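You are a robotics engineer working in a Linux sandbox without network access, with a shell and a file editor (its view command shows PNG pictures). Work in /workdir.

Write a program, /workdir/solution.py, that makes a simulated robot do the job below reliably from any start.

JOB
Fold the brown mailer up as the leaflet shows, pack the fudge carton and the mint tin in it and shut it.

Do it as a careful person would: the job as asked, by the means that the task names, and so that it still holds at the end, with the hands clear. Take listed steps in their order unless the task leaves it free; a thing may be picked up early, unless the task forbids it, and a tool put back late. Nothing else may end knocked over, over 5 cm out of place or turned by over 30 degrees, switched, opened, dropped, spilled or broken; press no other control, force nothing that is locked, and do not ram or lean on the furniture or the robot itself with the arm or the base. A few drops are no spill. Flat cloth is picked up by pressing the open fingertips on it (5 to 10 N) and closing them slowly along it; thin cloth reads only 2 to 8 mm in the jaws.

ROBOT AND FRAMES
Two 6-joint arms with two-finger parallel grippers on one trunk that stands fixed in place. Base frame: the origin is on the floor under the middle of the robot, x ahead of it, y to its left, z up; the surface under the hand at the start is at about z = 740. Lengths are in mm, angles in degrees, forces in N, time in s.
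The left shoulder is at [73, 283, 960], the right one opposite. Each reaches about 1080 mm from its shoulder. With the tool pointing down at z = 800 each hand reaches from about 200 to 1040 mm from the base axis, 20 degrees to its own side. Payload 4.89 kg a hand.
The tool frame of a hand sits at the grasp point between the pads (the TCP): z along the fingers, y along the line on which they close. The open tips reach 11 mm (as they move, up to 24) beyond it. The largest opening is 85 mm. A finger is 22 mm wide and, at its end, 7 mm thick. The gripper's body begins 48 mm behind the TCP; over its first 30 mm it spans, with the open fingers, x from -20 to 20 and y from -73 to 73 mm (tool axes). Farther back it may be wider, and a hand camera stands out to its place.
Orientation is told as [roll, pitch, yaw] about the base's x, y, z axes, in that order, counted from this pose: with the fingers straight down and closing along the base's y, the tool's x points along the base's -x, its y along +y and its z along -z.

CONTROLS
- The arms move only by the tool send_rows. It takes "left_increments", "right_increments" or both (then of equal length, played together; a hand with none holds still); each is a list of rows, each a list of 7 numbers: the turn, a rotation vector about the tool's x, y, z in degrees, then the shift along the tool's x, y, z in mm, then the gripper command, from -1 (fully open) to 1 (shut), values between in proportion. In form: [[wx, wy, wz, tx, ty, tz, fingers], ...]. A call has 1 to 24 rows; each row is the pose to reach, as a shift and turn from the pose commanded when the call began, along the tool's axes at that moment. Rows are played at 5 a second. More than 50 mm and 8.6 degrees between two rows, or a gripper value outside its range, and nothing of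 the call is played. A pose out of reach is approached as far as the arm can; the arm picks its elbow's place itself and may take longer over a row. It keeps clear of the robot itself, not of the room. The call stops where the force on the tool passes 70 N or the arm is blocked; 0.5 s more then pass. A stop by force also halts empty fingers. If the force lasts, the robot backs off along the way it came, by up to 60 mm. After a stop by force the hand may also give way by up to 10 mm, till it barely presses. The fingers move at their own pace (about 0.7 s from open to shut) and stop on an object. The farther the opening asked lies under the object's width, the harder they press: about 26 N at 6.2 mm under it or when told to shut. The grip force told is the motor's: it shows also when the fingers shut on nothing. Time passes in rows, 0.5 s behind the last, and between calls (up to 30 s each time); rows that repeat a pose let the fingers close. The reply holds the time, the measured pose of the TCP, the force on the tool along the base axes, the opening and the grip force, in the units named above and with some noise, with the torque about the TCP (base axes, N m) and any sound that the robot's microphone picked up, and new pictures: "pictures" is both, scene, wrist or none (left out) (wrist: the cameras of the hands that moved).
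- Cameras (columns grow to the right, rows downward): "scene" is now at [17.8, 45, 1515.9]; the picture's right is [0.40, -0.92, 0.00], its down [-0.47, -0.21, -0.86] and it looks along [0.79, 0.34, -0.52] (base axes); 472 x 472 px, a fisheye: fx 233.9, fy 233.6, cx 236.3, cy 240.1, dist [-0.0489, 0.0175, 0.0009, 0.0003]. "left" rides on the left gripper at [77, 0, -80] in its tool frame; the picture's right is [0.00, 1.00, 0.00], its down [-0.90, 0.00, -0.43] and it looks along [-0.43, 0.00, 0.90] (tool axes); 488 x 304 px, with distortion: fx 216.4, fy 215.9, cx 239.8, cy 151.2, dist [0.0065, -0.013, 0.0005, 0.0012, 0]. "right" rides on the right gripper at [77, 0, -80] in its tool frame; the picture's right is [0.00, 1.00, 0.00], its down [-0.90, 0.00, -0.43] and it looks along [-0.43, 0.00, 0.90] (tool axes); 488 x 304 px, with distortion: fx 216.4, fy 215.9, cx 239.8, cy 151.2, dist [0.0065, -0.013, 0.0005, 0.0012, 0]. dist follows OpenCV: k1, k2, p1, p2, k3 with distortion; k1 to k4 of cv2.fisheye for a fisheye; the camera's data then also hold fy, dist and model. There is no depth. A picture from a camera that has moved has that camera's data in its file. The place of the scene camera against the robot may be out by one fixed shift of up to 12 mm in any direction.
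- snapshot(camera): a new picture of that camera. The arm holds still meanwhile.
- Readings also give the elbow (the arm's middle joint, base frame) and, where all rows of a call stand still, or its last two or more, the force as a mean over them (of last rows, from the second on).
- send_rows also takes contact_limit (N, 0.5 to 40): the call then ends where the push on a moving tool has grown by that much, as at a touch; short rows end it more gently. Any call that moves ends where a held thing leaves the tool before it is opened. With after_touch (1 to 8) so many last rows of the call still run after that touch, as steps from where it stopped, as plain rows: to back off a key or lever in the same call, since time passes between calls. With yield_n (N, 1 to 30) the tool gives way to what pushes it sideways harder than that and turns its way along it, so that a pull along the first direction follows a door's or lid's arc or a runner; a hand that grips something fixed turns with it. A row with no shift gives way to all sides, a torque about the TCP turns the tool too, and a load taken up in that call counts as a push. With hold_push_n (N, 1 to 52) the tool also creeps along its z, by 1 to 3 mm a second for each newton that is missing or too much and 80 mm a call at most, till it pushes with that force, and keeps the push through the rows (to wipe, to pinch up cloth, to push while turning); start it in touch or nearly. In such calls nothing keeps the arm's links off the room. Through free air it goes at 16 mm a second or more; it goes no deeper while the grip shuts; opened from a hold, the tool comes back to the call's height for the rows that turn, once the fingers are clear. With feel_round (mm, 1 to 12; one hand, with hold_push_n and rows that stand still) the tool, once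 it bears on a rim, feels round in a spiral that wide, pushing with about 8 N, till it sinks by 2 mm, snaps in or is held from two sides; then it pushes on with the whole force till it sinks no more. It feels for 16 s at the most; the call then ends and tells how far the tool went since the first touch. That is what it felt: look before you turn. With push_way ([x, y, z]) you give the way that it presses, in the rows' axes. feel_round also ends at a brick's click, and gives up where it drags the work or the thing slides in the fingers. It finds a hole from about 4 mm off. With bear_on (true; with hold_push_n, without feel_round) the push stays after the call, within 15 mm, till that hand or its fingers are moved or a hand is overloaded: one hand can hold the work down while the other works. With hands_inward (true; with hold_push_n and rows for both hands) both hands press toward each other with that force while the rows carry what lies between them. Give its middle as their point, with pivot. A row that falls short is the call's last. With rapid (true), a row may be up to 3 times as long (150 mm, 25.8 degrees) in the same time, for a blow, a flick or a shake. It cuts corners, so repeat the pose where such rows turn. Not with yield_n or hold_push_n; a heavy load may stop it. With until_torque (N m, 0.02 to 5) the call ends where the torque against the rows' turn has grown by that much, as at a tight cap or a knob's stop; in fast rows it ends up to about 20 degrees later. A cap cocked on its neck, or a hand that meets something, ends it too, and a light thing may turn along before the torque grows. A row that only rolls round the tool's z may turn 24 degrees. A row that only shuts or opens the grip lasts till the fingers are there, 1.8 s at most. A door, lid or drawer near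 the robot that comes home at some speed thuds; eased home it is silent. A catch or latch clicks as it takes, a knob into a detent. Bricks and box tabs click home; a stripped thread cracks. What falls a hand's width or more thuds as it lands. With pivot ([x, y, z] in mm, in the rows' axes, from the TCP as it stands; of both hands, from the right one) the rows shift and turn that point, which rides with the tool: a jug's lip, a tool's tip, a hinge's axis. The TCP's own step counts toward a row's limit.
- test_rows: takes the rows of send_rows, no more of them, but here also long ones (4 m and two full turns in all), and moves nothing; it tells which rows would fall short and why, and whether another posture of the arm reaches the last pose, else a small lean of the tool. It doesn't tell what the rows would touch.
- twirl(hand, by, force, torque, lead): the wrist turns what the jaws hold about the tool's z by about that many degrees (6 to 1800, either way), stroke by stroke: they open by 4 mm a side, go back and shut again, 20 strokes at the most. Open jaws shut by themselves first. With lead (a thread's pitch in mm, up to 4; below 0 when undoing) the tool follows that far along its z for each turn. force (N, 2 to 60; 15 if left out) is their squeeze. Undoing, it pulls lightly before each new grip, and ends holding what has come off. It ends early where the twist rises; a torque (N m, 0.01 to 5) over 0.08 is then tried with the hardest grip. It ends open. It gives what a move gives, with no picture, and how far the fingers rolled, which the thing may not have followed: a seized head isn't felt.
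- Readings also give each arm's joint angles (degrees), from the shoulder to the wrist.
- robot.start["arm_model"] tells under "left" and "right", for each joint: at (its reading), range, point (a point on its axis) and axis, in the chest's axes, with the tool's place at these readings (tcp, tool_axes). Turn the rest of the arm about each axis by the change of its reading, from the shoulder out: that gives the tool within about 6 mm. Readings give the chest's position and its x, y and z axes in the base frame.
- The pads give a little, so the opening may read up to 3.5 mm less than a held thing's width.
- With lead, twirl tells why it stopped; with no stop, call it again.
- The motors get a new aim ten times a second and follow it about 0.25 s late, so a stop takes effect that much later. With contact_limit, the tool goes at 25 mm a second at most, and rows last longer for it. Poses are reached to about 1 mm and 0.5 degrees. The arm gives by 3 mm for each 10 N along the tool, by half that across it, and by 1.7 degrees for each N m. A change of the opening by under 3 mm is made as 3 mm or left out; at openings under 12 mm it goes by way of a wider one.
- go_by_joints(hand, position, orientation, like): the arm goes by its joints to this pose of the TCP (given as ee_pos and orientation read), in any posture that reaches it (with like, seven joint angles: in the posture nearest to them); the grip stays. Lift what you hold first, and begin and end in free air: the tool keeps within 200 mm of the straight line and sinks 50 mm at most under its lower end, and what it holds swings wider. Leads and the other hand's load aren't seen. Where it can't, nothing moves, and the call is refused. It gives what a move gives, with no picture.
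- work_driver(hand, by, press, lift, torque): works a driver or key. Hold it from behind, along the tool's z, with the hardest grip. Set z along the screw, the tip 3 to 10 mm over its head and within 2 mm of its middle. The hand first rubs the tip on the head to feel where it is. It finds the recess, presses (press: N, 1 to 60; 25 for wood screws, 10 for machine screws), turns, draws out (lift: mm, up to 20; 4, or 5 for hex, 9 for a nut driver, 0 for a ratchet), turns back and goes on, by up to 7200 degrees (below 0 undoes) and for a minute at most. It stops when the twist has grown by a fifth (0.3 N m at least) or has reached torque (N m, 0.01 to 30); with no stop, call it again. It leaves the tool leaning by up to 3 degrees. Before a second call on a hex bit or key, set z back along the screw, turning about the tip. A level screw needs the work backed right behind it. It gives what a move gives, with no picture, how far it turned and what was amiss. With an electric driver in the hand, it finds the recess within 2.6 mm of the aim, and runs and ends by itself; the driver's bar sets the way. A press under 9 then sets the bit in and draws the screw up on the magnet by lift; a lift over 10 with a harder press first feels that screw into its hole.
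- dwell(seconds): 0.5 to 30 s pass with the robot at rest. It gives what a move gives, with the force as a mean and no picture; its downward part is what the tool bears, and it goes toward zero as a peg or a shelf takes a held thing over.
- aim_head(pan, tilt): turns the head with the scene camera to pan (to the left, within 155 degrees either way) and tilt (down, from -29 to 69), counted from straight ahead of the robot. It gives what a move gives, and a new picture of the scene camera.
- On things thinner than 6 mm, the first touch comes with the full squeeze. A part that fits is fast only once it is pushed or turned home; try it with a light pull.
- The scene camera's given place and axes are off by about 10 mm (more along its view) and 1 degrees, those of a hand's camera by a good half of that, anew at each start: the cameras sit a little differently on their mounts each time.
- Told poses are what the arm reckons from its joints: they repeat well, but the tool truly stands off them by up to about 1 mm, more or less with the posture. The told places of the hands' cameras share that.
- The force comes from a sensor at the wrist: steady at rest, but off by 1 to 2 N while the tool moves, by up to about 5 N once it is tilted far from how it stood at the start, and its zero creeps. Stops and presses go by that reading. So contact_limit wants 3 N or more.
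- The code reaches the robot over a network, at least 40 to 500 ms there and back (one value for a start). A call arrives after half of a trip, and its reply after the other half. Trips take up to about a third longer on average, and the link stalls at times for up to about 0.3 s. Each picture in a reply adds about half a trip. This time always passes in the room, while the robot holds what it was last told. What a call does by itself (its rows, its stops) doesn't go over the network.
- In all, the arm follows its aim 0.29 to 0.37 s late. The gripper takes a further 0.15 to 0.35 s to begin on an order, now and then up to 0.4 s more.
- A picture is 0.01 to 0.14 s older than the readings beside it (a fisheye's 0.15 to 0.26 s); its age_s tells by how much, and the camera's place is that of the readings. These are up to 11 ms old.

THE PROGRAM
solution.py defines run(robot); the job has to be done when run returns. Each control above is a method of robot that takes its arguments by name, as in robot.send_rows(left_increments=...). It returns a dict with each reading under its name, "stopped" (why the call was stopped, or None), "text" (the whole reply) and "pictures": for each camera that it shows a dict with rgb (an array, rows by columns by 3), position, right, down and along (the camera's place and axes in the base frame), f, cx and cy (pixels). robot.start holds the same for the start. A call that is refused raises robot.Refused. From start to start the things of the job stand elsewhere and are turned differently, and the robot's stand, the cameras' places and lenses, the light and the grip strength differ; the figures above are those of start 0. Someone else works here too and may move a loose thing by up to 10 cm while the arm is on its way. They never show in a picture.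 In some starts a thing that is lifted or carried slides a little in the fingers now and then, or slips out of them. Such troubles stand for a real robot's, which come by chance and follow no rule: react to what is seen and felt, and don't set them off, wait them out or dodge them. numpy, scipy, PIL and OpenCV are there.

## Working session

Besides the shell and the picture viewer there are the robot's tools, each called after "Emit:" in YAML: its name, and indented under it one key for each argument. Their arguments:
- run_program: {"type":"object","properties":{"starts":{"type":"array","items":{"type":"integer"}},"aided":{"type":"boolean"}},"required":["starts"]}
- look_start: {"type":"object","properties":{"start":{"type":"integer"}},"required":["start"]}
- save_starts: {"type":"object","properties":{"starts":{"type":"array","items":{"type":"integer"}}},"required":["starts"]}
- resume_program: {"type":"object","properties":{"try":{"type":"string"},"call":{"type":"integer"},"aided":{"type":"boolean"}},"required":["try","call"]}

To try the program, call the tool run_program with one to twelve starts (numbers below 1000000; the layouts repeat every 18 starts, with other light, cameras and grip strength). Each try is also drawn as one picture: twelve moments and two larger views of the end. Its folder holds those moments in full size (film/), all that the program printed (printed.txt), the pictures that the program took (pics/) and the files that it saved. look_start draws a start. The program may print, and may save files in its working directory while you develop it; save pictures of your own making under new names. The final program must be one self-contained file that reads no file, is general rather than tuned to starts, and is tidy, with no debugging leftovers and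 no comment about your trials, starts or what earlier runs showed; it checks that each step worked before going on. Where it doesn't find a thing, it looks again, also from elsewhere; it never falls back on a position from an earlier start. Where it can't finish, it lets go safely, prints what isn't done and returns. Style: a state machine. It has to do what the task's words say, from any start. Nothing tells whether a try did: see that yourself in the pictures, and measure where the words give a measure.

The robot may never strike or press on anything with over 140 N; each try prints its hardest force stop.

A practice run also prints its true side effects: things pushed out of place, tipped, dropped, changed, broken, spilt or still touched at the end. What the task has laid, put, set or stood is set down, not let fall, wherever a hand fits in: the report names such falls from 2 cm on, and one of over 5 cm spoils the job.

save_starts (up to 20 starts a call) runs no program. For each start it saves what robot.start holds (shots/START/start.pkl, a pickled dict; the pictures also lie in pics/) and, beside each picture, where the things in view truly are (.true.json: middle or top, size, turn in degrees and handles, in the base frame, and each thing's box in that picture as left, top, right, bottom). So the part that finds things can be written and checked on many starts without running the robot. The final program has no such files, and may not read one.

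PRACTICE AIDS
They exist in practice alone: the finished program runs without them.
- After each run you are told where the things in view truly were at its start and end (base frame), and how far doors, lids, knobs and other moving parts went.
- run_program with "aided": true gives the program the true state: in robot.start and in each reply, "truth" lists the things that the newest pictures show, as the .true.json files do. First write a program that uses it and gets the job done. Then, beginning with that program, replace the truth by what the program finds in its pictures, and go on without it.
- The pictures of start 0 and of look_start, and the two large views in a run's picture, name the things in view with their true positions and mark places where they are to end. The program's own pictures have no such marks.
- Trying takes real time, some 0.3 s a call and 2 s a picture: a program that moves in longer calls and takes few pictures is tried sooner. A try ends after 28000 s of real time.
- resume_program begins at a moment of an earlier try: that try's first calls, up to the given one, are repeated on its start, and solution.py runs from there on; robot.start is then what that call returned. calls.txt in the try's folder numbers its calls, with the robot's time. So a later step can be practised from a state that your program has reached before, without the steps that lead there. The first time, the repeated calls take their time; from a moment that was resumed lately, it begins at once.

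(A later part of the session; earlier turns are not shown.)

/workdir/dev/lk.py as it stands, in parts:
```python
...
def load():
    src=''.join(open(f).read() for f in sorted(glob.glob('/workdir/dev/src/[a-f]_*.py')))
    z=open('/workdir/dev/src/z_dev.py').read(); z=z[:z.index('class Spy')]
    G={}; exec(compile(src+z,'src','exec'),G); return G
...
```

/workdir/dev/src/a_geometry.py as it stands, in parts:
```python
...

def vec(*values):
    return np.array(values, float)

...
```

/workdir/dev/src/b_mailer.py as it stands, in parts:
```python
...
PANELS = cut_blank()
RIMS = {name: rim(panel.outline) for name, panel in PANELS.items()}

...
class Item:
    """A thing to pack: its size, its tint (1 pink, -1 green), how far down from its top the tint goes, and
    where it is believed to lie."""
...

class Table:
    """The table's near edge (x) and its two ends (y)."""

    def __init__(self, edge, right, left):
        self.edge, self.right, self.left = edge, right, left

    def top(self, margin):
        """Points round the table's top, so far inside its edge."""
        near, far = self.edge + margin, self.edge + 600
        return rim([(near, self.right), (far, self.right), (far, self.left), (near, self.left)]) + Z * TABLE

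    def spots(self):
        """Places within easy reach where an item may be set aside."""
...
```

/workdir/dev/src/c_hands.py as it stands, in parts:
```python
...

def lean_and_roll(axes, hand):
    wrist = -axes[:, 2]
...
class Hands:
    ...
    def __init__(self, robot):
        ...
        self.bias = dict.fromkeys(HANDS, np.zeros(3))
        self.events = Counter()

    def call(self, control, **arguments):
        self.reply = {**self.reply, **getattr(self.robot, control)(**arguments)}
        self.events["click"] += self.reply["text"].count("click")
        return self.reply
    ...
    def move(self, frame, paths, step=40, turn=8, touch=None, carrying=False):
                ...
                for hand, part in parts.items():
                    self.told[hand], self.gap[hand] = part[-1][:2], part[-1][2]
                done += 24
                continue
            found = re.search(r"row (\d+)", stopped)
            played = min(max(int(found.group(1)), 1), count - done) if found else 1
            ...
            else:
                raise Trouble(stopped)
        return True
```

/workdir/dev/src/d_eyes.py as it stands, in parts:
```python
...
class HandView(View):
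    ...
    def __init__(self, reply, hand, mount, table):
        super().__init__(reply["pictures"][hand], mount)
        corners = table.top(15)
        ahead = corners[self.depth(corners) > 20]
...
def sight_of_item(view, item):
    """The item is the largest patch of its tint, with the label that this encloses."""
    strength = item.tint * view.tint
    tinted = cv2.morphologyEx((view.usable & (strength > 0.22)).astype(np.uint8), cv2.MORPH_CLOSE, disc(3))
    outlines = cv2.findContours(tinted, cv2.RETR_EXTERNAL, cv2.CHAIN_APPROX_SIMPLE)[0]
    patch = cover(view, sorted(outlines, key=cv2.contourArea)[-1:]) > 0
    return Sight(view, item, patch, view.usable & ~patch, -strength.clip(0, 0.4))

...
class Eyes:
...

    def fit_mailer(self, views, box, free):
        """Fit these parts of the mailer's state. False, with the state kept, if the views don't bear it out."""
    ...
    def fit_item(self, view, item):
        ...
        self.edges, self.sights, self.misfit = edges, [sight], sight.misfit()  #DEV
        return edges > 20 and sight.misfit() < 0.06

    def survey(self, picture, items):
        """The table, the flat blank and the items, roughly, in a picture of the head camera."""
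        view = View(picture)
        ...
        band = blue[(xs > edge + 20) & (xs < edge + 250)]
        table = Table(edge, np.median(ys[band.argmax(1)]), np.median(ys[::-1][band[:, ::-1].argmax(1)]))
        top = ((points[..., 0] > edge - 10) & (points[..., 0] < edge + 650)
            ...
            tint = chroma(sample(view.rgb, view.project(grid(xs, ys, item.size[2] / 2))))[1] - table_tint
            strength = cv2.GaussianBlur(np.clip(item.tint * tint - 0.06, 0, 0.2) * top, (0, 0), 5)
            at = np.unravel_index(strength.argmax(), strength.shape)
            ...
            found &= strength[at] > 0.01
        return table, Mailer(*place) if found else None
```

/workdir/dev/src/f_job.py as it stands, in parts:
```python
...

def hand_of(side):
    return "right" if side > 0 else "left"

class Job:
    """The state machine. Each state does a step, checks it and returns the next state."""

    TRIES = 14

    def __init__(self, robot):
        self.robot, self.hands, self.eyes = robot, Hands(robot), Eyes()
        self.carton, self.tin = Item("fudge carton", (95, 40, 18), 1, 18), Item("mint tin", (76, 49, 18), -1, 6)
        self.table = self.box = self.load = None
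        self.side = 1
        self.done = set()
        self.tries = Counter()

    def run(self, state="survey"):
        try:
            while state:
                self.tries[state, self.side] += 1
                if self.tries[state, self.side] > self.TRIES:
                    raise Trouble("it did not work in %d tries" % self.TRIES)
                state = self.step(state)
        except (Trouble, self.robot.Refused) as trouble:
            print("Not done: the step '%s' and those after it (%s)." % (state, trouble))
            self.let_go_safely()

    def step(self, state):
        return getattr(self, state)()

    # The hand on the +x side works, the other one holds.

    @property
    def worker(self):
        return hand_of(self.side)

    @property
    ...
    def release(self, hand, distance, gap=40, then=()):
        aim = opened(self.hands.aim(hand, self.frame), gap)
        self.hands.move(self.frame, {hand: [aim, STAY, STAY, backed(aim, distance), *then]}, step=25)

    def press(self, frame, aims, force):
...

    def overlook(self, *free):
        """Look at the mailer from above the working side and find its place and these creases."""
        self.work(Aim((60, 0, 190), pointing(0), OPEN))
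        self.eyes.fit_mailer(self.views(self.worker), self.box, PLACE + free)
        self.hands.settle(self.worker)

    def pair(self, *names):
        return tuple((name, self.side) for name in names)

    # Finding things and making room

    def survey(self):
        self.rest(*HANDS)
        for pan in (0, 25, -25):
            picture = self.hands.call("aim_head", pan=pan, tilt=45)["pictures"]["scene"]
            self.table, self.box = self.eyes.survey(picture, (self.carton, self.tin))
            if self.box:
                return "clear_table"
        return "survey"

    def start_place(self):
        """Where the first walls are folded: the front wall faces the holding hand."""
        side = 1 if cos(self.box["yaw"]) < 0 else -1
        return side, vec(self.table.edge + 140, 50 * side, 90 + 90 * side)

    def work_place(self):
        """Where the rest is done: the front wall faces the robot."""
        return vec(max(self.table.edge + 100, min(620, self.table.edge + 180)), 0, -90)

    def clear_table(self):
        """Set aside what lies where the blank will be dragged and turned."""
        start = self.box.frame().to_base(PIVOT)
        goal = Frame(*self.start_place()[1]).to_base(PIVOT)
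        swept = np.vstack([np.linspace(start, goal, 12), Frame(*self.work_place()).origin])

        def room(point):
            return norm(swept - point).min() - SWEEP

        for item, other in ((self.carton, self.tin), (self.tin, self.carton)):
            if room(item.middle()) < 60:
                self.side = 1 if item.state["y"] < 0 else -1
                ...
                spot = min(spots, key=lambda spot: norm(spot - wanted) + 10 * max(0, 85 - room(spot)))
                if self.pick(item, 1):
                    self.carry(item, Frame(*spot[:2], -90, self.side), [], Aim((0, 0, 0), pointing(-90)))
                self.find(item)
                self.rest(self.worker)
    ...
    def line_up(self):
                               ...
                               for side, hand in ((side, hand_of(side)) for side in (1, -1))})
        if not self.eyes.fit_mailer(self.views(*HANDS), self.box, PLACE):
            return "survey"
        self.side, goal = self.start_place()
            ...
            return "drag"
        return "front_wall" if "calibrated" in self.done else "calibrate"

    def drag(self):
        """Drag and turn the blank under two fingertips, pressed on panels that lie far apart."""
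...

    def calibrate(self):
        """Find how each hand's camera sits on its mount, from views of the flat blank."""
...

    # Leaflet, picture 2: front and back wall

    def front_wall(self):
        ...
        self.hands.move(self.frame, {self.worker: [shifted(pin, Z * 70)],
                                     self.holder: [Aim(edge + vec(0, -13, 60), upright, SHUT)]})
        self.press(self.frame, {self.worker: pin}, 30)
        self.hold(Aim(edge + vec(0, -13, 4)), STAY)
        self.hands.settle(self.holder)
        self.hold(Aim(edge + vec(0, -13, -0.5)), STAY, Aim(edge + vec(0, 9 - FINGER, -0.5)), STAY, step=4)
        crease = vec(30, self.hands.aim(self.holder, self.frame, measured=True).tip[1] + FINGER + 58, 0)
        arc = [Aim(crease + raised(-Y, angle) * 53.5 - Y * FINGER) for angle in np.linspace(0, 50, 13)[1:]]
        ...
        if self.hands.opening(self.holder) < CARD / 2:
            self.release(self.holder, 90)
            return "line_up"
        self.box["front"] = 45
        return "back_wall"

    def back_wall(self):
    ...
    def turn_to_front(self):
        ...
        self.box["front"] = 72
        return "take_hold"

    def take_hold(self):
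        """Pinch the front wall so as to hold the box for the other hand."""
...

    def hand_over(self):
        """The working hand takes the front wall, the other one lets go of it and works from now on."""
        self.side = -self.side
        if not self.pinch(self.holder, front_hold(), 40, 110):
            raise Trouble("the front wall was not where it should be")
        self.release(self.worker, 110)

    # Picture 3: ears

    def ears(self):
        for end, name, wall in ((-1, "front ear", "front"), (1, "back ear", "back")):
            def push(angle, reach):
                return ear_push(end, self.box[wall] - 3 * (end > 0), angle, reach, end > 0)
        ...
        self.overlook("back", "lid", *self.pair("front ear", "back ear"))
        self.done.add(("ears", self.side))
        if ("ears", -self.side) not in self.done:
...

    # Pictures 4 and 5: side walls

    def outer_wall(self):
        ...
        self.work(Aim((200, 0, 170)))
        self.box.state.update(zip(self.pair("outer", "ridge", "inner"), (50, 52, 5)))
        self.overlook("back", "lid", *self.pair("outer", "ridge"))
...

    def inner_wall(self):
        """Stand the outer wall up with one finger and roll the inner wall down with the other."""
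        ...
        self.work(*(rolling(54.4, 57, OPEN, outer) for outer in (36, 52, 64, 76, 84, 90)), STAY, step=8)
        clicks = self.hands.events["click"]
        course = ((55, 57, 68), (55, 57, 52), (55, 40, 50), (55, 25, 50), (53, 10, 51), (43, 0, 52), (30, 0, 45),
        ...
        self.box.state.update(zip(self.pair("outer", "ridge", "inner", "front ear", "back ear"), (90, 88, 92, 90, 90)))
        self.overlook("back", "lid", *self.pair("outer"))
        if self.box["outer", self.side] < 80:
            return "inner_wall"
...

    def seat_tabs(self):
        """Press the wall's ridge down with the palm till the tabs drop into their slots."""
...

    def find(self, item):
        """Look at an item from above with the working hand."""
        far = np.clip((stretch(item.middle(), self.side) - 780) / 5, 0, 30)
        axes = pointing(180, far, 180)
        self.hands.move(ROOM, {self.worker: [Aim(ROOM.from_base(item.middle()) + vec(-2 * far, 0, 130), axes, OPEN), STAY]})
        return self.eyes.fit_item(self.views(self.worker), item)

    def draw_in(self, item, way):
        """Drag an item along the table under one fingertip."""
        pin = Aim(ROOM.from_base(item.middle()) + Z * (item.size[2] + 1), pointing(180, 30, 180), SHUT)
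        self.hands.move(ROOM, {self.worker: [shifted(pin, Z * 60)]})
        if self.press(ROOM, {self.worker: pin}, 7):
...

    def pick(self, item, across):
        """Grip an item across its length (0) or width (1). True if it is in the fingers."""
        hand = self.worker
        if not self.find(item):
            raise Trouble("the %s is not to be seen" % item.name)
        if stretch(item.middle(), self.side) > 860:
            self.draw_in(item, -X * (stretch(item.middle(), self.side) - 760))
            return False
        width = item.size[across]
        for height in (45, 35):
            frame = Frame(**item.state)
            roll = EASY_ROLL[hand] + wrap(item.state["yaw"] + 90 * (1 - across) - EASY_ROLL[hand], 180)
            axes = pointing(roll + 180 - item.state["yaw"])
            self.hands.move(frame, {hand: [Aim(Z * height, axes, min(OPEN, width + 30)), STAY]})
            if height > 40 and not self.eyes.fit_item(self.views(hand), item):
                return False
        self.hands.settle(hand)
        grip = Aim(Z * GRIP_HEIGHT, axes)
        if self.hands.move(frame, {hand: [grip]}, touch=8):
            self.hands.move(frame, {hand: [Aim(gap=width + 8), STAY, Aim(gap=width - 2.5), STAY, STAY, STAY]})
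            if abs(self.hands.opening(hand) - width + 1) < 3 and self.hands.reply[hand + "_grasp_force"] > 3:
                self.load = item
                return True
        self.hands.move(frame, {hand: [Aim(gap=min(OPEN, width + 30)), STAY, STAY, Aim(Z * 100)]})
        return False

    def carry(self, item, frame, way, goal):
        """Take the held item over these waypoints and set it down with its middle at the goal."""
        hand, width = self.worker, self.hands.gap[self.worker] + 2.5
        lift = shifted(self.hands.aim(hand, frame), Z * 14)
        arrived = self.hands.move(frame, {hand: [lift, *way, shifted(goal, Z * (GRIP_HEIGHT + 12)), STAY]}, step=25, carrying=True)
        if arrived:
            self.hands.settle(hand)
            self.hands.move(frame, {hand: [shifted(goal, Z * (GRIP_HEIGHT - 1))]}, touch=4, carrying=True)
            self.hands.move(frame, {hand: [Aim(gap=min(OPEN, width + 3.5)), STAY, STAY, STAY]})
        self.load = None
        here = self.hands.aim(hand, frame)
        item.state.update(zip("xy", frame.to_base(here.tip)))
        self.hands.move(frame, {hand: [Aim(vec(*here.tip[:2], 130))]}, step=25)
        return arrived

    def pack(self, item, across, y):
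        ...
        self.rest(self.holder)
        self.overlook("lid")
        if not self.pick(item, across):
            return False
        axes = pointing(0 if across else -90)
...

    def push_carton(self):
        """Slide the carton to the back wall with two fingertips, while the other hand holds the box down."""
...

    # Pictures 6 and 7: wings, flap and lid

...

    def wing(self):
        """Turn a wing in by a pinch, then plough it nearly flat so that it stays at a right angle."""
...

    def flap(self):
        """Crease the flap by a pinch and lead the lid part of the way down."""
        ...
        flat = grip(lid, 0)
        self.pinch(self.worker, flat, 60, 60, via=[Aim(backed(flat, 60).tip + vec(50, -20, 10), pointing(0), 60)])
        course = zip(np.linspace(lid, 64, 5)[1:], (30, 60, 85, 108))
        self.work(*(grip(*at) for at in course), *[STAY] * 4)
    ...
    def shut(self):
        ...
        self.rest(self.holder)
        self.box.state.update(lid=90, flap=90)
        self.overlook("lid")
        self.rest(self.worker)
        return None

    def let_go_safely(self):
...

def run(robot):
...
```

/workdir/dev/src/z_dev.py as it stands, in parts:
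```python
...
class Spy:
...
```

```bash
cd /workdir/dev && cp -r src src_v1 && python3 - <<'E'
def sub(s,a,b,n=1):
    assert s.count(a)>=1,a
    return s.replace(a,b) if n==0 else s.replace(a,b,n)
def between(s,a,b,new):
    i=s.index(a); j=s.index(b,i); return s[:i]+new+s[j:]
# geometry
p='src/a_geometry.py'; s=open(p).read()
s=sub(s,'''def vec(*values):''','''class Blocked(Trouble):
    """A hand met something in its way."""


def vec(*values):''')
open(p,'w').write(s)
# things
p='src/b_mailer.py'; s=open(p).read()
s=sub(s,'its tint (1 pink, -1 green)','its tint (pink above 0, green below)')
s=between(s,'class Table:','    def spots(','''class Table:
    """The table's near edge (x), how unsure that is, and its two ends (y)."""

    def __init__(self, edge, right, left):
        self.edge, self.doubt, self.right, self.left = edge, 40, right, left

    def top(self):
        """Points round what is surely the table's top."""
        near, far = self.edge + self.doubt, self.edge + 600
        return rim([(near, self.right), (far, self.right), (far, self.left), (near, self.left)]) + Z * TABLE

''')
s=sub(s,'''RIMS = {''','''CREASES = tuple(name for name in PANELS if name != "floor")
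RIMS = {''')
open(p,'w').write(s)
# hands
p='src/c_hands.py'; s=open(p).read()
s=sub(s,'''                    self.told[hand], self.gap[hand] = part[-1][:2], part[-1][2]
''','''                    self.told[hand], self.gap[hand] = part[-1][:2], part[-1][2]
                    if hand + " hand out of reach" in self.reply["text"]:
                        self.told[hand] = tool_pose(self.reply, hand)
''')
s=sub(s,'raise Trouble(stopped)','raise Blocked(stopped)')
s=sub(s,'''        self.events = Counter()
''','''        self.clicks = 0
''')
s=sub(s,'self.events["click"] +=','self.clicks +=')
s=sub(s,'''def lean_and_roll(''','''def mirrored(aim):
    """The same aim on the other side of the box."""
    return Aim(aim.tip * (-1, 1, 1), np.diag([-1, 1, 1]) @ aim.axes @ np.diag([1, -1, 1]), aim.gap)


def lean_and_roll(''')
open(p,'w').write(s)
# eyes
p='src/d_eyes.py'; s=open(p).read()
s=sub(s,'table.top(15)','table.top()')
s=sub(s,'strength = item.tint * view.tint','strength = view.tint / item.tint')
s=sub(s,'strength > 0.22','strength > 0.5')
s=sub(s,'-strength.clip(0, 0.4)','-strength.clip(0, 1)')
s=sub(s,'''        return edges > 20 and sight.misfit() < 0.06''','''        return sight.misfit() < 0.15''')
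s=sub(s,'''        """The table, the flat blank and the items, roughly, in a picture of the head camera."""''','''        """Find the table and the items roughly in a picture of the head camera. Gives the flat blank or None."""''')
s=sub(s,'''        table = Table(edge,''','''        table = self.table = Table(edge,''')
s=sub(s,'np.clip(item.tint * tint - 0.06','np.clip(np.sign(item.tint) * tint - 0.06')
s=sub(s,'return table, Mailer(*place) if found else None','return Mailer(*place) if found else None')
open(p,'w').write(s)

p='src/f_job.py'; s=open(p).read()
s=sub(s,'self.hands.events["click"]','self.hands.clicks',0)
s=sub(s,'self.table.','self.eyes.table.',0)
s=between(s,'class Job:','    # The hand on the +x','''class Job:
    """The state machine. Each state does a step, checks it and returns the next state."""

    def __init__(self, robot):
        self.robot, self.hands, self.eyes = robot, Hands(robot), Eyes()
        self.carton, self.tin = Item("fudge carton", (95, 40, 18), 0.5, 18), Item("mint tin", (76, 49, 18), -0.36, 6)
        self.box = None
        self.side = 1
        self.loaded = False                         # the working hand carries an item
        self.fixture = None                         # the hand that holds the box by a wall
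        self.fold = None                            # the fold that is still to be done on the other side
        self.done = set()
        self.tries = Counter()

    def run(self, state="survey"):
        try:
            while state:
                if self.tries[state, self.side] >= TRIES.get(state, 6):
                    raise Trouble("it was tried %d times" % self.tries[state, self.side])
                self.tries[state, self.side] += 1
                state = self.step(state)
        except (Trouble, self.robot.Refused) as trouble:
            print("Not done: the step '%s' and those after it (%s)." % (state, trouble))
            self.let_go_safely()

    def step(self, state):
        try:
            return getattr(self, state)()
        except Blocked:
            self.draw_back(*(hand for hand in HANDS if hand != self.fixture))
            return AFTER_BLOCK.get(state, state)

''')
s=sub(s,'''def hand_of(side):''','''TRIES = {"clear_table": 10, "line_up": 20, "drag": 16}
AFTER_BLOCK = {"drag": "line_up", "front_wall": "line_up"}


def hand_of(side):''').replace('walls\n\n\nTRIES','walls\nTRIES')
s=between(s,'    def overlook(','    def pair(','''    def overlook(self, *free):
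        """Look at the mailer from above the working side and find its place and these creases."""
        for aim in OUTLOOKS:
            self.work(aim, STAY)
            self.hands.settle(self.worker)
            if self.eyes.fit_mailer(self.views(self.worker), self.box, PLACE + free):
                return
            free = CREASES
        raise Trouble("the mailer is not to be made out")

    def finished(self, fold, following):
        """Each fold is done on both sides before the next one begins."""
        self.done.add((fold, self.side))
        self.fold = fold
        return following if (fold, -self.side) in self.done else "hand_over"

''')
s=sub(s,'''TRIES = {''','''OUTLOOKS = (Aim((60, 0, 190), pointing(0), OPEN), Aim((130, -40, 210), pointing(-20, 12, -20), OPEN),
            Aim((90, -30, 260), pointing(0), OPEN))
TRIES = {''')
s=between(s,'    def survey(self):','    def start_place(','''    def survey(self):
        self.rest(*HANDS)
        for pan in (0, 25, -25):
            picture = self.hands.call("aim_head", pan=pan, tilt=45)["pictures"]["scene"]
            self.box = self.eyes.survey(picture, (self.carton, self.tin))
            if self.box:
                return "calibrate"
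        return "survey"

    def calibrate(self):
        """Find how each hand's camera sits on its mount, from views of the flat blank; correct the survey."""
        middle, views = self.box.frame().to_base((0, 79, 0)), []
        for side in (1, -1):
            hand, frame = hand_of(side), Frame(min(middle[0], 760), middle[1], -90, side)
            for tip, axes in (((110, 0, 190), pointing(0, 15, 0)), ((20, -60, 230), pointing(-90)),
                              ((0, -40, 120), pointing(-45)), ((70, 0, 200), pointing(0)),
                              ((30, 10, 160), pointing(50))):
                self.hands.move(frame, {hand: [Aim(tip, axes, OPEN), STAY]})
                views += self.views(hand)
            self.rest(hand)
        if not self.eyes.calibrate(views, self.box):
            return "survey"
        error = self.box.frame().to_base((0, 79, 0)) - middle
        self.eyes.table.edge, self.eyes.table.doubt = self.eyes.table.edge + np.clip(error[0], -40, 40), 15
        for item in (self.carton, self.tin):
            item.state.update(zip("xy", item.middle() + error))
        return "clear_table"

''')
s=sub(s,'''                if self.pick(item, 1):
                    self.carry(item, Frame(*spot[:2], -90, self.side), [], Aim((0, 0, 0), pointing(-90)))
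''','''                if self.pick(item, 1):
                    self.carry(item, Frame(*spot[:2], -90, self.side), [], Aim(vec(0, 0, 0), pointing(-90)))
''')
s=sub(s,'''        return "front_wall" if "calibrated" in self.done else "calibrate"
''','''        return "front_wall"
''')
s=sub(s,'self.eyes.fit_mailer(self.views(*HANDS), self.box, PLACE):\n            return "survey"','self.eyes.fit_mailer(self.views(*HANDS), self.box, PLACE + ("front",) * (self.box["front"] != 0)):\n            return "survey"')
i=s.index('    def calibrate(self):',s.index('    def drag(')); s=s[:i]+s[s.index('    # Leaflet, picture 2'):]
s=sub(s,'''upright, SHUT)]})
        self.press(self.frame, {self.worker: pin}, 30)
''','''upright, SHUT)]})
        place = self.box.place()
        if not self.eyes.fit_mailer(self.views(*HANDS), self.box, PLACE) or norm(self.box.place() - place) > 8:
            return "line_up"
        self.press(self.frame, {self.worker: pin}, 30)
''')
s=sub(s,'''            self.release(self.holder, 90)
            return "line_up"
        self.box["front"] = 45
''','''            self.release(self.holder, 90)
            self.box["front"] = 15
            return "line_up"
        self.fixture, self.box["front"] = self.holder, 45
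''')
s=sub(s,'''        self.hands.move(self.frame, {hand: [aim, STAY, STAY, backed(aim, distance), *then]}, step=25)
''','''        if hand == self.fixture:
            self.fixture = None
        self.hands.move(self.frame, {hand: [aim, STAY, STAY, backed(aim, distance), *then]}, step=25)
''')
s=sub(s,'''            return "take_hold"
        self.hold(front_hold((''','''            return "take_hold"
        self.fixture = self.holder
        self.hold(front_hold((''')
s=between(s,'    def hand_over(','    # Picture 3','''    def hand_over(self):
        """The working hand takes the front wall, the other one lets go of it and works from now on."""
        if not self.pinch(self.worker, mirrored(front_hold()), 40, 110):
            self.release(self.worker, 110)
            self.overlook("back", "lid")
            return "hand_over"
        self.release(self.holder, 110)
        self.fixture, self.side = self.worker, -self.side
        self.overlook("back", "lid")
        return self.fold

''')
s=between(s,'''        self.done.add(("ears", self.side))''','    # Pictures 4 and 5','''        if min(self.box[ear] for ear in self.pair("front ear", "back ear")) < 72:
            return "ears"
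        return self.finished("ears", "straighten")

    def straighten(self):
        """Pull the back wall upright by its ear."""
        wall, goal = self.box["back"], 89 + 4 * self.tries["straighten", self.side]
        if self.pinch(self.worker, back_ear_pinch(wall), 36, 80):
            self.work(back_ear_pinch((wall + goal) / 2), back_ear_pinch(goal), STAY, step=5, turn=3)
            self.box["back"] = 81
        self.release(self.worker, 70, 30)
        self.overlook("back", "lid")
        return "outer_wall" if self.box["back"] > 75 else "straighten"

''')
s=between(s,'''        self.box.state.update(zip(self.pair("outer", "ridge", "inner"), (50, 52, 5)))''','    def inner_wall(','''        self.box.state.update(zip(self.pair("outer", "ridge", "inner"), (49, 45, 15)))
        self.overlook("back", "lid", *self.pair("outer", "ridge"))
        if self.box["outer", self.side] < 30:
            return "outer_wall"
        return self.finished("outer_wall", "inner_wall")

''')
s=between(s,'''        self.overlook("back", "lid", *self.pair("outer"))
        if''','    def seat_tabs(','''        self.box["back"] = 89
        self.overlook("lid", *self.pair("outer"))
        if self.box["outer", self.side] < 80:
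            return "inner_wall"
        return self.finished("inner_wall", "let_go")

    def let_go(self):
        self.release(self.holder, 130)
        return "pack_carton"

''')
s=between(s,'    def find(self, item):','    def draw_in(','''    def find(self, item):
        """Look at an item from above with the working hand; from higher up if it is not in sight."""
        for height, camera in ((130, 180), (260, 180), (130, 180), (260, 180 + 70 * self.side), (130, 180)):
            far = np.clip((stretch(item.middle(), self.side) - 780) / 5, 0, 30)
            above = ROOM.from_base(item.middle()) + vec(-far * height / 65, 0, height)
            self.hands.move(ROOM, {self.worker: [Aim(above, pointing(camera, far, 180), OPEN), STAY]})
            if self.eyes.fit_item(*self.views(self.worker), item) and height < 200:
                return
        raise Trouble("the %s is not to be seen" % item.name)

''')
s=between(s,'    def pick(self','    def push_carton(','''    def pick(self, item, across):
        """Grip an item across its length (0) or width (1). True if it is in the fingers."""
        hand, width = self.worker, item.size[across]
        self.find(item)
        if stretch(item.middle(), self.side) > 860:
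            self.draw_in(item, -X * (stretch(item.middle(), self.side) - 760))
            return False
        yaw = item.state["yaw"] + 90 * (1 - across)
        roll, seen = EASY_ROLL[hand] + wrap(yaw - EASY_ROLL[hand], 180), item.middle()
        hover = Aim(ROOM.from_base(seen) + Z * (70 if item.foot else 45), pointing(roll + 180), min(OPEN, width + 24))
        self.hands.move(ROOM, {hand: [hover, STAY]})
        if not self.eyes.fit_item(*self.views(hand), item) or norm(item.middle() - seen) > 12:
            self.hands.move(ROOM, {hand: [shifted(hover, Z * 60)]})
            return False
        roll += wrap(item.state["yaw"] + 90 * (1 - across) - roll, 180)
        grip = Aim(ROOM.from_base(item.middle()) + Z * (item.foot + GRIP_HEIGHT), pointing(roll + 180))
        self.hands.move(ROOM, {hand: [Aim(grip.tip * (1, 1, 0) + Z * (hover.tip[2] - 10), grip.axes), STAY]})
        self.hands.settle(hand)
        if self.hands.move(ROOM, {hand: [grip]}, touch=8):
            self.hands.move(ROOM, {hand: [Aim(gap=width + 8), STAY, Aim(gap=width - 2.5), STAY, STAY, STAY]})
            self.loaded = abs(self.hands.opening(hand) - width + 1) < 3 and self.hands.reply[hand + "_grasp_force"] > 3
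        if not self.loaded:
            self.hands.move(ROOM, {hand: [Aim(gap=hover.gap), STAY, STAY, shifted(grip, Z * 100)]})
        return self.loaded

    def carry(self, item, frame, way, goal):
        """Take the held item over these waypoints and set it down with its middle at the goal."""
        hand, width = self.worker, self.hands.gap[self.worker] + 2.5
        lift = shifted(self.hands.aim(hand, frame), Z * 14)
        way = [lift, *way, shifted(goal, Z * (GRIP_HEIGHT + 12)), STAY]
        if self.hands.move(frame, {hand: way}, step=25, carrying=True):
            self.hands.settle(hand)
            self.hands.move(frame, {hand: [shifted(goal, Z * (GRIP_HEIGHT - 1))]}, touch=4, carrying=True)
            self.hands.move(frame, {hand: [Aim(gap=min(OPEN, width + 3.5)), STAY, STAY, STAY]})
        self.loaded = False
        here = self.hands.aim(hand, frame).tip
        item.state.update(zip("xy", frame.to_base(here)))
        self.hands.move(frame, {hand: [Aim(vec(*here[:2], 130))]}, step=25)

    def extent(self, item):
        """The least and the greatest x and y of an item, in the box's frame."""
        corners = self.frame.from_base(item.slabs()[0][0])[:, :2]
        return corners.min(0), corners.max(0)

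    def packed(self, item, front):
        """Look into the box. True if the item lies in it, clear of the side walls and behind this line."""
        self.overlook("lid")
        item.foot = CARD
        seen = self.eyes.fit_item(*self.views(self.worker), item)
        if (np.abs(self.frame.from_base(item.middle())[:2]) > (HALF_WIDTH, HALF_DEPTH)).any():
            item.foot = 0
        low, high = self.extent(item)
        return seen and item.foot > 0 and max(-low[0], high[0]) < 73 and low[1] > front

    def pack(self, item, across, y):
        """Set an item down in the box, lengthwise from side to side. False if it could not be picked up."""
        self.side = 1 if item.state["y"] < self.box["y"] else -1
        self.rest(self.holder)
        self.overlook("lid")
        if not self.pick(item, across):
            return False
        axes = pointing(0 if across else -90)
        start = self.frame.from_base(item.middle())
        beside = [Aim((200, -20, GRIP_HEIGHT + 14), axes)] if start[0] > 200 or start[1] > HALF_DEPTH else []
        rise = Aim(vec(*(beside[0].tip if beside else start)[:2], 88))
        self.carry(item, self.frame, [*beside, rise, Aim((0, y, 88), axes)], Aim(vec(0, y, CARD), axes))
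        return True

    def pack_carton(self):
        return "push_carton" if self.pack(self.carton, 1, 0) and self.packed(self.carton, -27) else "pack_carton"

''')
s=sub(s,'''        self.overlook("lid")
        self.eyes.fit_item(self.views(self.worker), self.carton)
        pin =''','''        pin =''')
s=between(s,'''        self.overlook("lid")
        self.eyes.fit_item(self.views(self.worker), self.carton)
        self.rest''','    # Pictures 6 and 7','''        if not self.packed(self.carton, 5):
            return "push_carton"
        self.rest(self.worker)
        return "pack_tin"

    def pack_tin(self):
        if not (self.pack(self.tin, 0, -19) and self.packed(self.tin, -48.5)):
            return "pack_tin"
        self.rest(self.worker)
        self.side = -1
        return "hold_side"

''')
s=between(s,'    def wing(self):','    def flap(self):','''    def hold_side(self):
        """Pinch a side wall so as to hold the box for the other hand, and set the box straight."""
        self.overlook("lid")
        self.work(Aim((200, -20, 190), pointing(-90)))
        grip = side_pinch()
        if not self.pinch(self.holder, grip, 40, 70, via=[shifted(backed(grip, 110, 40), vec(-20, 0, 20))]):
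            self.release(self.holder, 90, then=[Aim((-200, -20, 190), pointing(-90))])
            return "hold_side"
        self.fixture = self.holder
        self.box.put(*self.work_place())
        self.hold(grip, STAY, step=10, turn=4)
        return "turn_wing"

    def look_at_wing(self, angle):
        self.work(Aim((220, -30, 200), pointing(-60, 20, 0), OPEN), STAY)
        self.box["wing", self.side] = angle
        if not self.eyes.fit_mailer(self.views(self.worker), self.box, ("lid", *self.pair("wing"))):
            self.overlook("lid", *self.pair("wing"))
        return self.box["wing", self.side]

    def turn_wing(self):
        """Crease a wing by a pinch."""
        self.work(Aim((200, -20, 190), pointing(-90)))
        lid, start = self.lid_slope(), self.box["wing", self.side]
        flat = wing_pinch(lid, start)
        if not self.pinch(self.worker, flat, 60, 70, via=[shifted(backed(flat, 70, 60), vec(30, -60, 60))]):
            self.release(self.worker, 70, 60)
            return "plough_wing" if self.look_at_wing(start) > 40 else "turn_wing"
        self.work(*(wing_pinch(lid, angle) for angle in (20, 40, 60, 80, 95, 108) if angle > start), *[STAY] * 4)
        self.work(wing_pinch(lid, 84), wing_pinch(lid, 60))
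        self.release(self.worker, 60, 30)
        self.box["wing", self.side] = 55
        return "plough_wing"

    def plough_wing(self):
        """Fold the wing nearly flat on the lid, so that it springs back to a right angle."""
        lid, start = self.lid_slope(), self.box["wing", self.side] - 5
        first = wing_plough(lid, start, 12)
        self.work(backed(first, 50, first.gap), STAY)
        self.hands.settle(self.worker)
        course = ((62, 12), (75, 11), (90, 10), (105, 8), (120, 4), (135, 0), (150, 0), (160, 0))
        self.work(first, *(wing_plough(lid, *at) for at in course if at[0] > start), step=5)
        self.wait(4 * self.tries["plough_wing", self.side])
        away = [wing_plough(lid, *at) for at in ((145, 1, 33), (130, 3, 38), (115, 6, 48), (100, 10, 60))]
        self.work(*away, backed(away[-1], 80), step=12)
        angle = self.look_at_wing(92)
        if angle < 83:
            return "plough_wing" if angle > 40 else "turn_wing"
        if self.box["wing", -self.side] > 40:
            return "flap"
        self.release(self.holder, 90, then=[Aim((-200, -20, 190), pointing(-90))])
        self.rest(self.worker)
        self.side = -self.side
        return "hold_side"

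''')
s=sub(s,'''        self.pinch(self.worker, flat, 60, 60, via=[Aim(backed(flat, 60).tip + vec(50, -20, 10), pointing(0), 60)])
''','''        if not self.pinch(self.worker, flat, 60, 60, via=[Aim(backed(flat, 60).tip + vec(50, -20, 10), pointing(0), 60)]):
            self.release(self.worker, 60, 60)
            self.overlook("lid", "flap")
            return "flap"
''')
s=sub(s,'''        self.box.state.update(lid=90, flap=90)
        self.overlook("lid")
        self.rest(self.worker)
        return None
''','''        self.box.state.update(lid=91, flap=90)
        self.work(Aim((190, -20, 120), pointing(0, 30, 0), OPEN), STAY)
        if not self.eyes.fit_mailer(self.views(self.worker), self.box, PLACE + ("lid",)):
            self.overlook("lid", "flap")
        if self.lid_slope() < 175:
            return "shut"
        self.rest(self.worker)
        return None
''')
s=between(s,'    def let_go_safely(','def run(robot)','''    # When something goes wrong

    def draw_back(self, *hands):
        """Set down what is carried, open these hands, back them off along their fingers and raise them."""
        if self.loaded:
            here = self.hands.aim(self.worker, ROOM).tip
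            self.hands.move(ROOM, {self.worker: [Aim(here * (1, 1, 0) + Z * 5)]}, touch=4, carrying=True)
            self.loaded = False
        for hand in hands:
            here = self.hands.aim(hand, ROOM)
            if here.tip[2] < 250:
                away = backed(here, 70)
                wider = Aim(gap=min(OPEN, self.hands.opening(hand) + 12))
                path = [wider, STAY, STAY, STAY, away, shifted(away, Z * max(0, 190 - away.tip[2]))]
                self.hands.move(ROOM, {hand: path}, step=20)

    def let_go_safely(self):
        try:
            self.draw_back(*HANDS)
        except (Trouble, self.robot.Refused) as trouble:
            print("The hands could not be drawn back (%s)." % trouble)


''')
open(p,'w').write(s)

p='src/z_dev.py'; s=open(p).read()
s=between(s,'class DevTable:','RealEyes =','''''')
s=between(s,'''        if not DEV['truth'] and not fake(JOB.robot.r): return RealEyes.survey''','    def fit_mailer(','''        if not DEV['truth'] and not fake(JOB.robot.r):
            box = RealEyes.survey(self, picture, items); S = true_state(D)
            if box and 'x' in S: print('  survey', box.place() - vec(S['x'], S['y'], box['yaw'] + wrap(S['yaw'] - box['yaw'])), vec(*vars(self.table).values()))
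            return box
        S = true_state(D)
        if fake(JOB.robot.r): self.table = Table(JOB.robot.r.edge, -600, 600)
        else: RealEyes.survey(self, picture, items)
        for it in items: t = D[it.name]; it.state.update(x=t['centre'][0], y=t['centre'][1], yaw=t['yaw'])
        return Mailer(S['x'], S['y'], S['yaw'])
    def calibrate(self, views, box):
        D = record('calibrate', views, before=dict(box.state), table=dict(vars(self.table)))
        if DEV['truth'] or fake(JOB.robot.r): return True
        ok = RealEyes.calibrate(self, views, box); S = true_state(D)
        if 'x' in S or not ok: print('  calibrate', ok, 'x' in S and box.place() - vec(S['x'], S['y'], box['yaw'] + wrap(S['yaw'] - box['yaw'])))
        return ok
''')
s=sub(s,'''mounts=getattr(self, 'mounts', None), items''','''mounts=self.mounts, table=dict(vars(self.table)), items''')
s=between(s,'''            print('  fit[%d]' ''','''            return ok
        D2 =''','''            bad = any(abs(wrap(box[k] - S[k])) > (2.5 if k in ('x', 'y') else 1.3 if k == 'yaw' else 4 if k in ('back', 'lid', 'front') else 10) for k in free if k in S)
            if bad or not ok or self.misfit > .012 or DEV['log']: print('  fit[%d]' % JOB.robot.n, ok, '%.3f' % self.misfit, self.edges, *['%s=%.0f' % (short(k), box[k]) + ('(%+.1f)' % wrap(box[k] - S[k]) if k in S else '') for k in free])
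            LOG.write('[%d] %s %s %.3f %d ' % (JOB.robot.n, JOB.now, ok, self.misfit, self.edges) + ' '.join('%s=%.1f' % (short(k), box[k]) + ('(%+.1f)' % wrap(box[k] - S[k]) if k in S else '') for k in free) + ' | ' + ' '.join('%s=%.0f' % (short(k), v) for k, v in S.items() if k not in free and abs(v) > 3) + '\\n'); LOG.flush()
''')
s=sub(s,'''    def fit_item(self, views, item, *a, **k):
        if fake(JOB.robot.r): return True
        D = record('item', views, before=dict(item.state), name=item.name, foot=item.foot, mounts=getattr(self, 'mounts', None),''','''    def fit_item(self, view, item, *a, **k):
        if fake(JOB.robot.r): return True
        was = item.middle()
        D = record('item', [view], before=dict(item.state), name=item.name, foot=item.foot, mounts=self.mounts, table=dict(vars(self.table)),''')
s=between(s,'''            ok = RealEyes.fit_item(''','''            return ok
        t = t or''','''            ok = RealEyes.fit_item(self, view, item, *a, **k)
            e = t and (item.middle()[:2] - t['centre'][:2], round(float(wrap(item.state['yaw'] - t['yaw'], 180)), 1), t['tilt'])
            line = ' '.join(map(str, ('  item[%d]' % JOB.robot.n, item.name[0], ok, '%.3f' % self.misfit, 'moved', (item.middle() - was)[:2], 'in box', JOB.frame.from_base(item.middle())[:2], e)))
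            LOG.write(line + '\\n')
            if not ok or norm(item.middle() - was) > 25 or e and (norm(e[0]) > 3 or e[2] > 3) or DEV['log']: print(line)
''')
s=sub(s,'RECORDS = []','RECORDS = []; LOG = open("fits.txt", "w")')
s=sub(s,'Eyes, DevTable, Hands','Eyes, Hands')
s=sub(s,"if k not in ('robot', 'reply')}","if k not in ('robot', 'reply', 'sights')}")
s=sub(s,"('robot', 'load')","('robot',)")
s=sub(s,'''        print('== %s %+d call %d t=%.0f' % (state, self.side, self.robot.n, self.hands.reply['time']))
''','''        print('%s%s@%d' % (state, '+-'[self.side < 0], self.robot.n), end=' ')
''')
s=sub(s,'''        if DEV['log']: hands_log('wait'); show('wait')''','''        if not fake(self.robot.r): LOG.write('[%d] wait %s F%s\\n' % (self.robot.n, self.now, self.hands.force(self.worker, self.frame)))
        if DEV['log']: hands_log('wait'); show('wait')''')
s=sub(s,'''        if DEV['log']: hands_log('pinch')''','''        LOG.write('[%d] pinch %s %.1f\\n' % (self.robot.n, self.now, self.hands.opening(hand)))
        if DEV['log']: hands_log('pinch')''')
s=sub(s,"if ex or st and","ex = [l for l in ex if 'click, click' not in l]\n            if ex or st and")
s=sub(s,"print('END call'","LOG.close(); print('END call'")
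s=sub(s,"print('   [%d]' % s.n, (st or '')[:90], *ex)","print('   [%d]' % s.n, (st or '')[:110], *ex)\n            elif st and 'left the tool' in st and JOB.loaded: print('   [%d] LOST at' % s.n, JOB.frame.from_base(r[JOB.worker + '_ee_pos']))")
open(p,'w').write(s)
p='bd'; s=open(p).read()
s=sub(s,"if 'final' not in sys.argv:","if 'final' in sys.argv: src=''.join(l for l in src.splitlines(True) if not l.rstrip().endswith('#DEV'))\nelse:")
open(p,'w').write(s)
E
cat off2.py | head -70
```

```text
"""off2.py start edge [callA callB]: kinematic dry run of ../solution.py"""
import sys,pickle,kin,numpy as np,cv2,lay
from scipy.spatial import cKDTree
s=int(sys.argv[1]); kin.Fake.edge=int(sys.argv[2])
G={}; exec(open('/workdir/solution.py').read(),G)
PT={}
for n,p in G['PANELS'].items():
    P=np.array(p.outline,np.float32); g=np.stack(np.meshgrid(*[np.linspace(P[:,i].min(),P[:,i].max(),int(np.ptp(P[:,i])/4)+2) for i in(0,1)]),-1).reshape(-1,2)
    PT[n]=np.c_[g,np.zeros(len(g))][[cv2.pointPolygonTest(P,(float(x),float(y)),True)>-.1 for x,y in g]]
def obst(p,l,S):
    b=G['JOB'].box
    if not b or G['JOB'].now in('turn_to_front','back_wall'): return []
    T={n:v for n,v in b.panel_poses().items() if abs(v[0][2,2]-1)>.01 or v[1][2]>743}
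    if not T: return []
    Q=np.vstack([PT[n]@R.T+t for n,(R,t) in T.items()]); N=np.concatenate([[G['short'](n)]*len(PT[n]) for n in T])
    m=(l!='pad')&(l!='back'); d,i=cKDTree(Q).query(p[m]); k=d.argmin()
    return [(d[k]+8,f'{l[m][k]}-{N[i[k]]}+8')]
f=kin.Fake(pickle.load(open(f'/workdir/shots/{s}/start.pkl','rb')),obst); f.layout=list(lay.layout(s).values())
rep=f.reply
def reply():
    r=rep(); r['pictures']={'scene':None}
    for h in('left','right'): r[h+'_finger_gap']=max(r[h+'_finger_gap'],2.8); r[h+'_grasp_force']=20
    r['text']='click'
    return r
f.reply=reply; f.lim=8
G['run'](f); print('worst',f.worst,'t',round(f.t))
if len(sys.argv)>3:
    for n,P,g,q in f.trace:
        if int(sys.argv[3])<=n<=int(sys.argv[4]): print(n,*[f"{h[0]} {P[h][0].round()} {q[h].round()}" for h in P])
```

```bash
cd /workdir/dev; ./bd && sed -i "s/r\['pictures'\]={'scene':None}/r['pictures']={'scene':None}; r['stopped']=r.get('stopped')/" off2.py && time python3 off2.py 9 412 2>&1 | tail -30 | cut -c1-400
```

```text
survey+@0 calibrate+@2 clear_table+@24 line_up+@24 drag+@27 line_up+@32 drag+@35 line_up+@40 drag+@43 line_up+@48 drag+@51 line_up+@56 front_wall+@59 back_wall+@71 turn_to_front+@86 take_hold+@92 ears+@101 hand_over+@113 ears-@118 straighten-@130 outer_wall-@136 hand_over-@148 outer_wall+@153 inner_wall+@165 hand_over+@175 inner_wall-@180 let_go-@190 pack_carton-@191 pack_carton-@208 pack_carton-@
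END call 294 t 562.1999999999999
worst (np.float64(8.083589166060815), 'Rlink-RI+8', 129) t 562
real	0m51.441s
user	0m50.983s
sys	0m0.099s
```

```bash
cd /workdir/dev && ./bd truth=False
```

```text
(no output)
```

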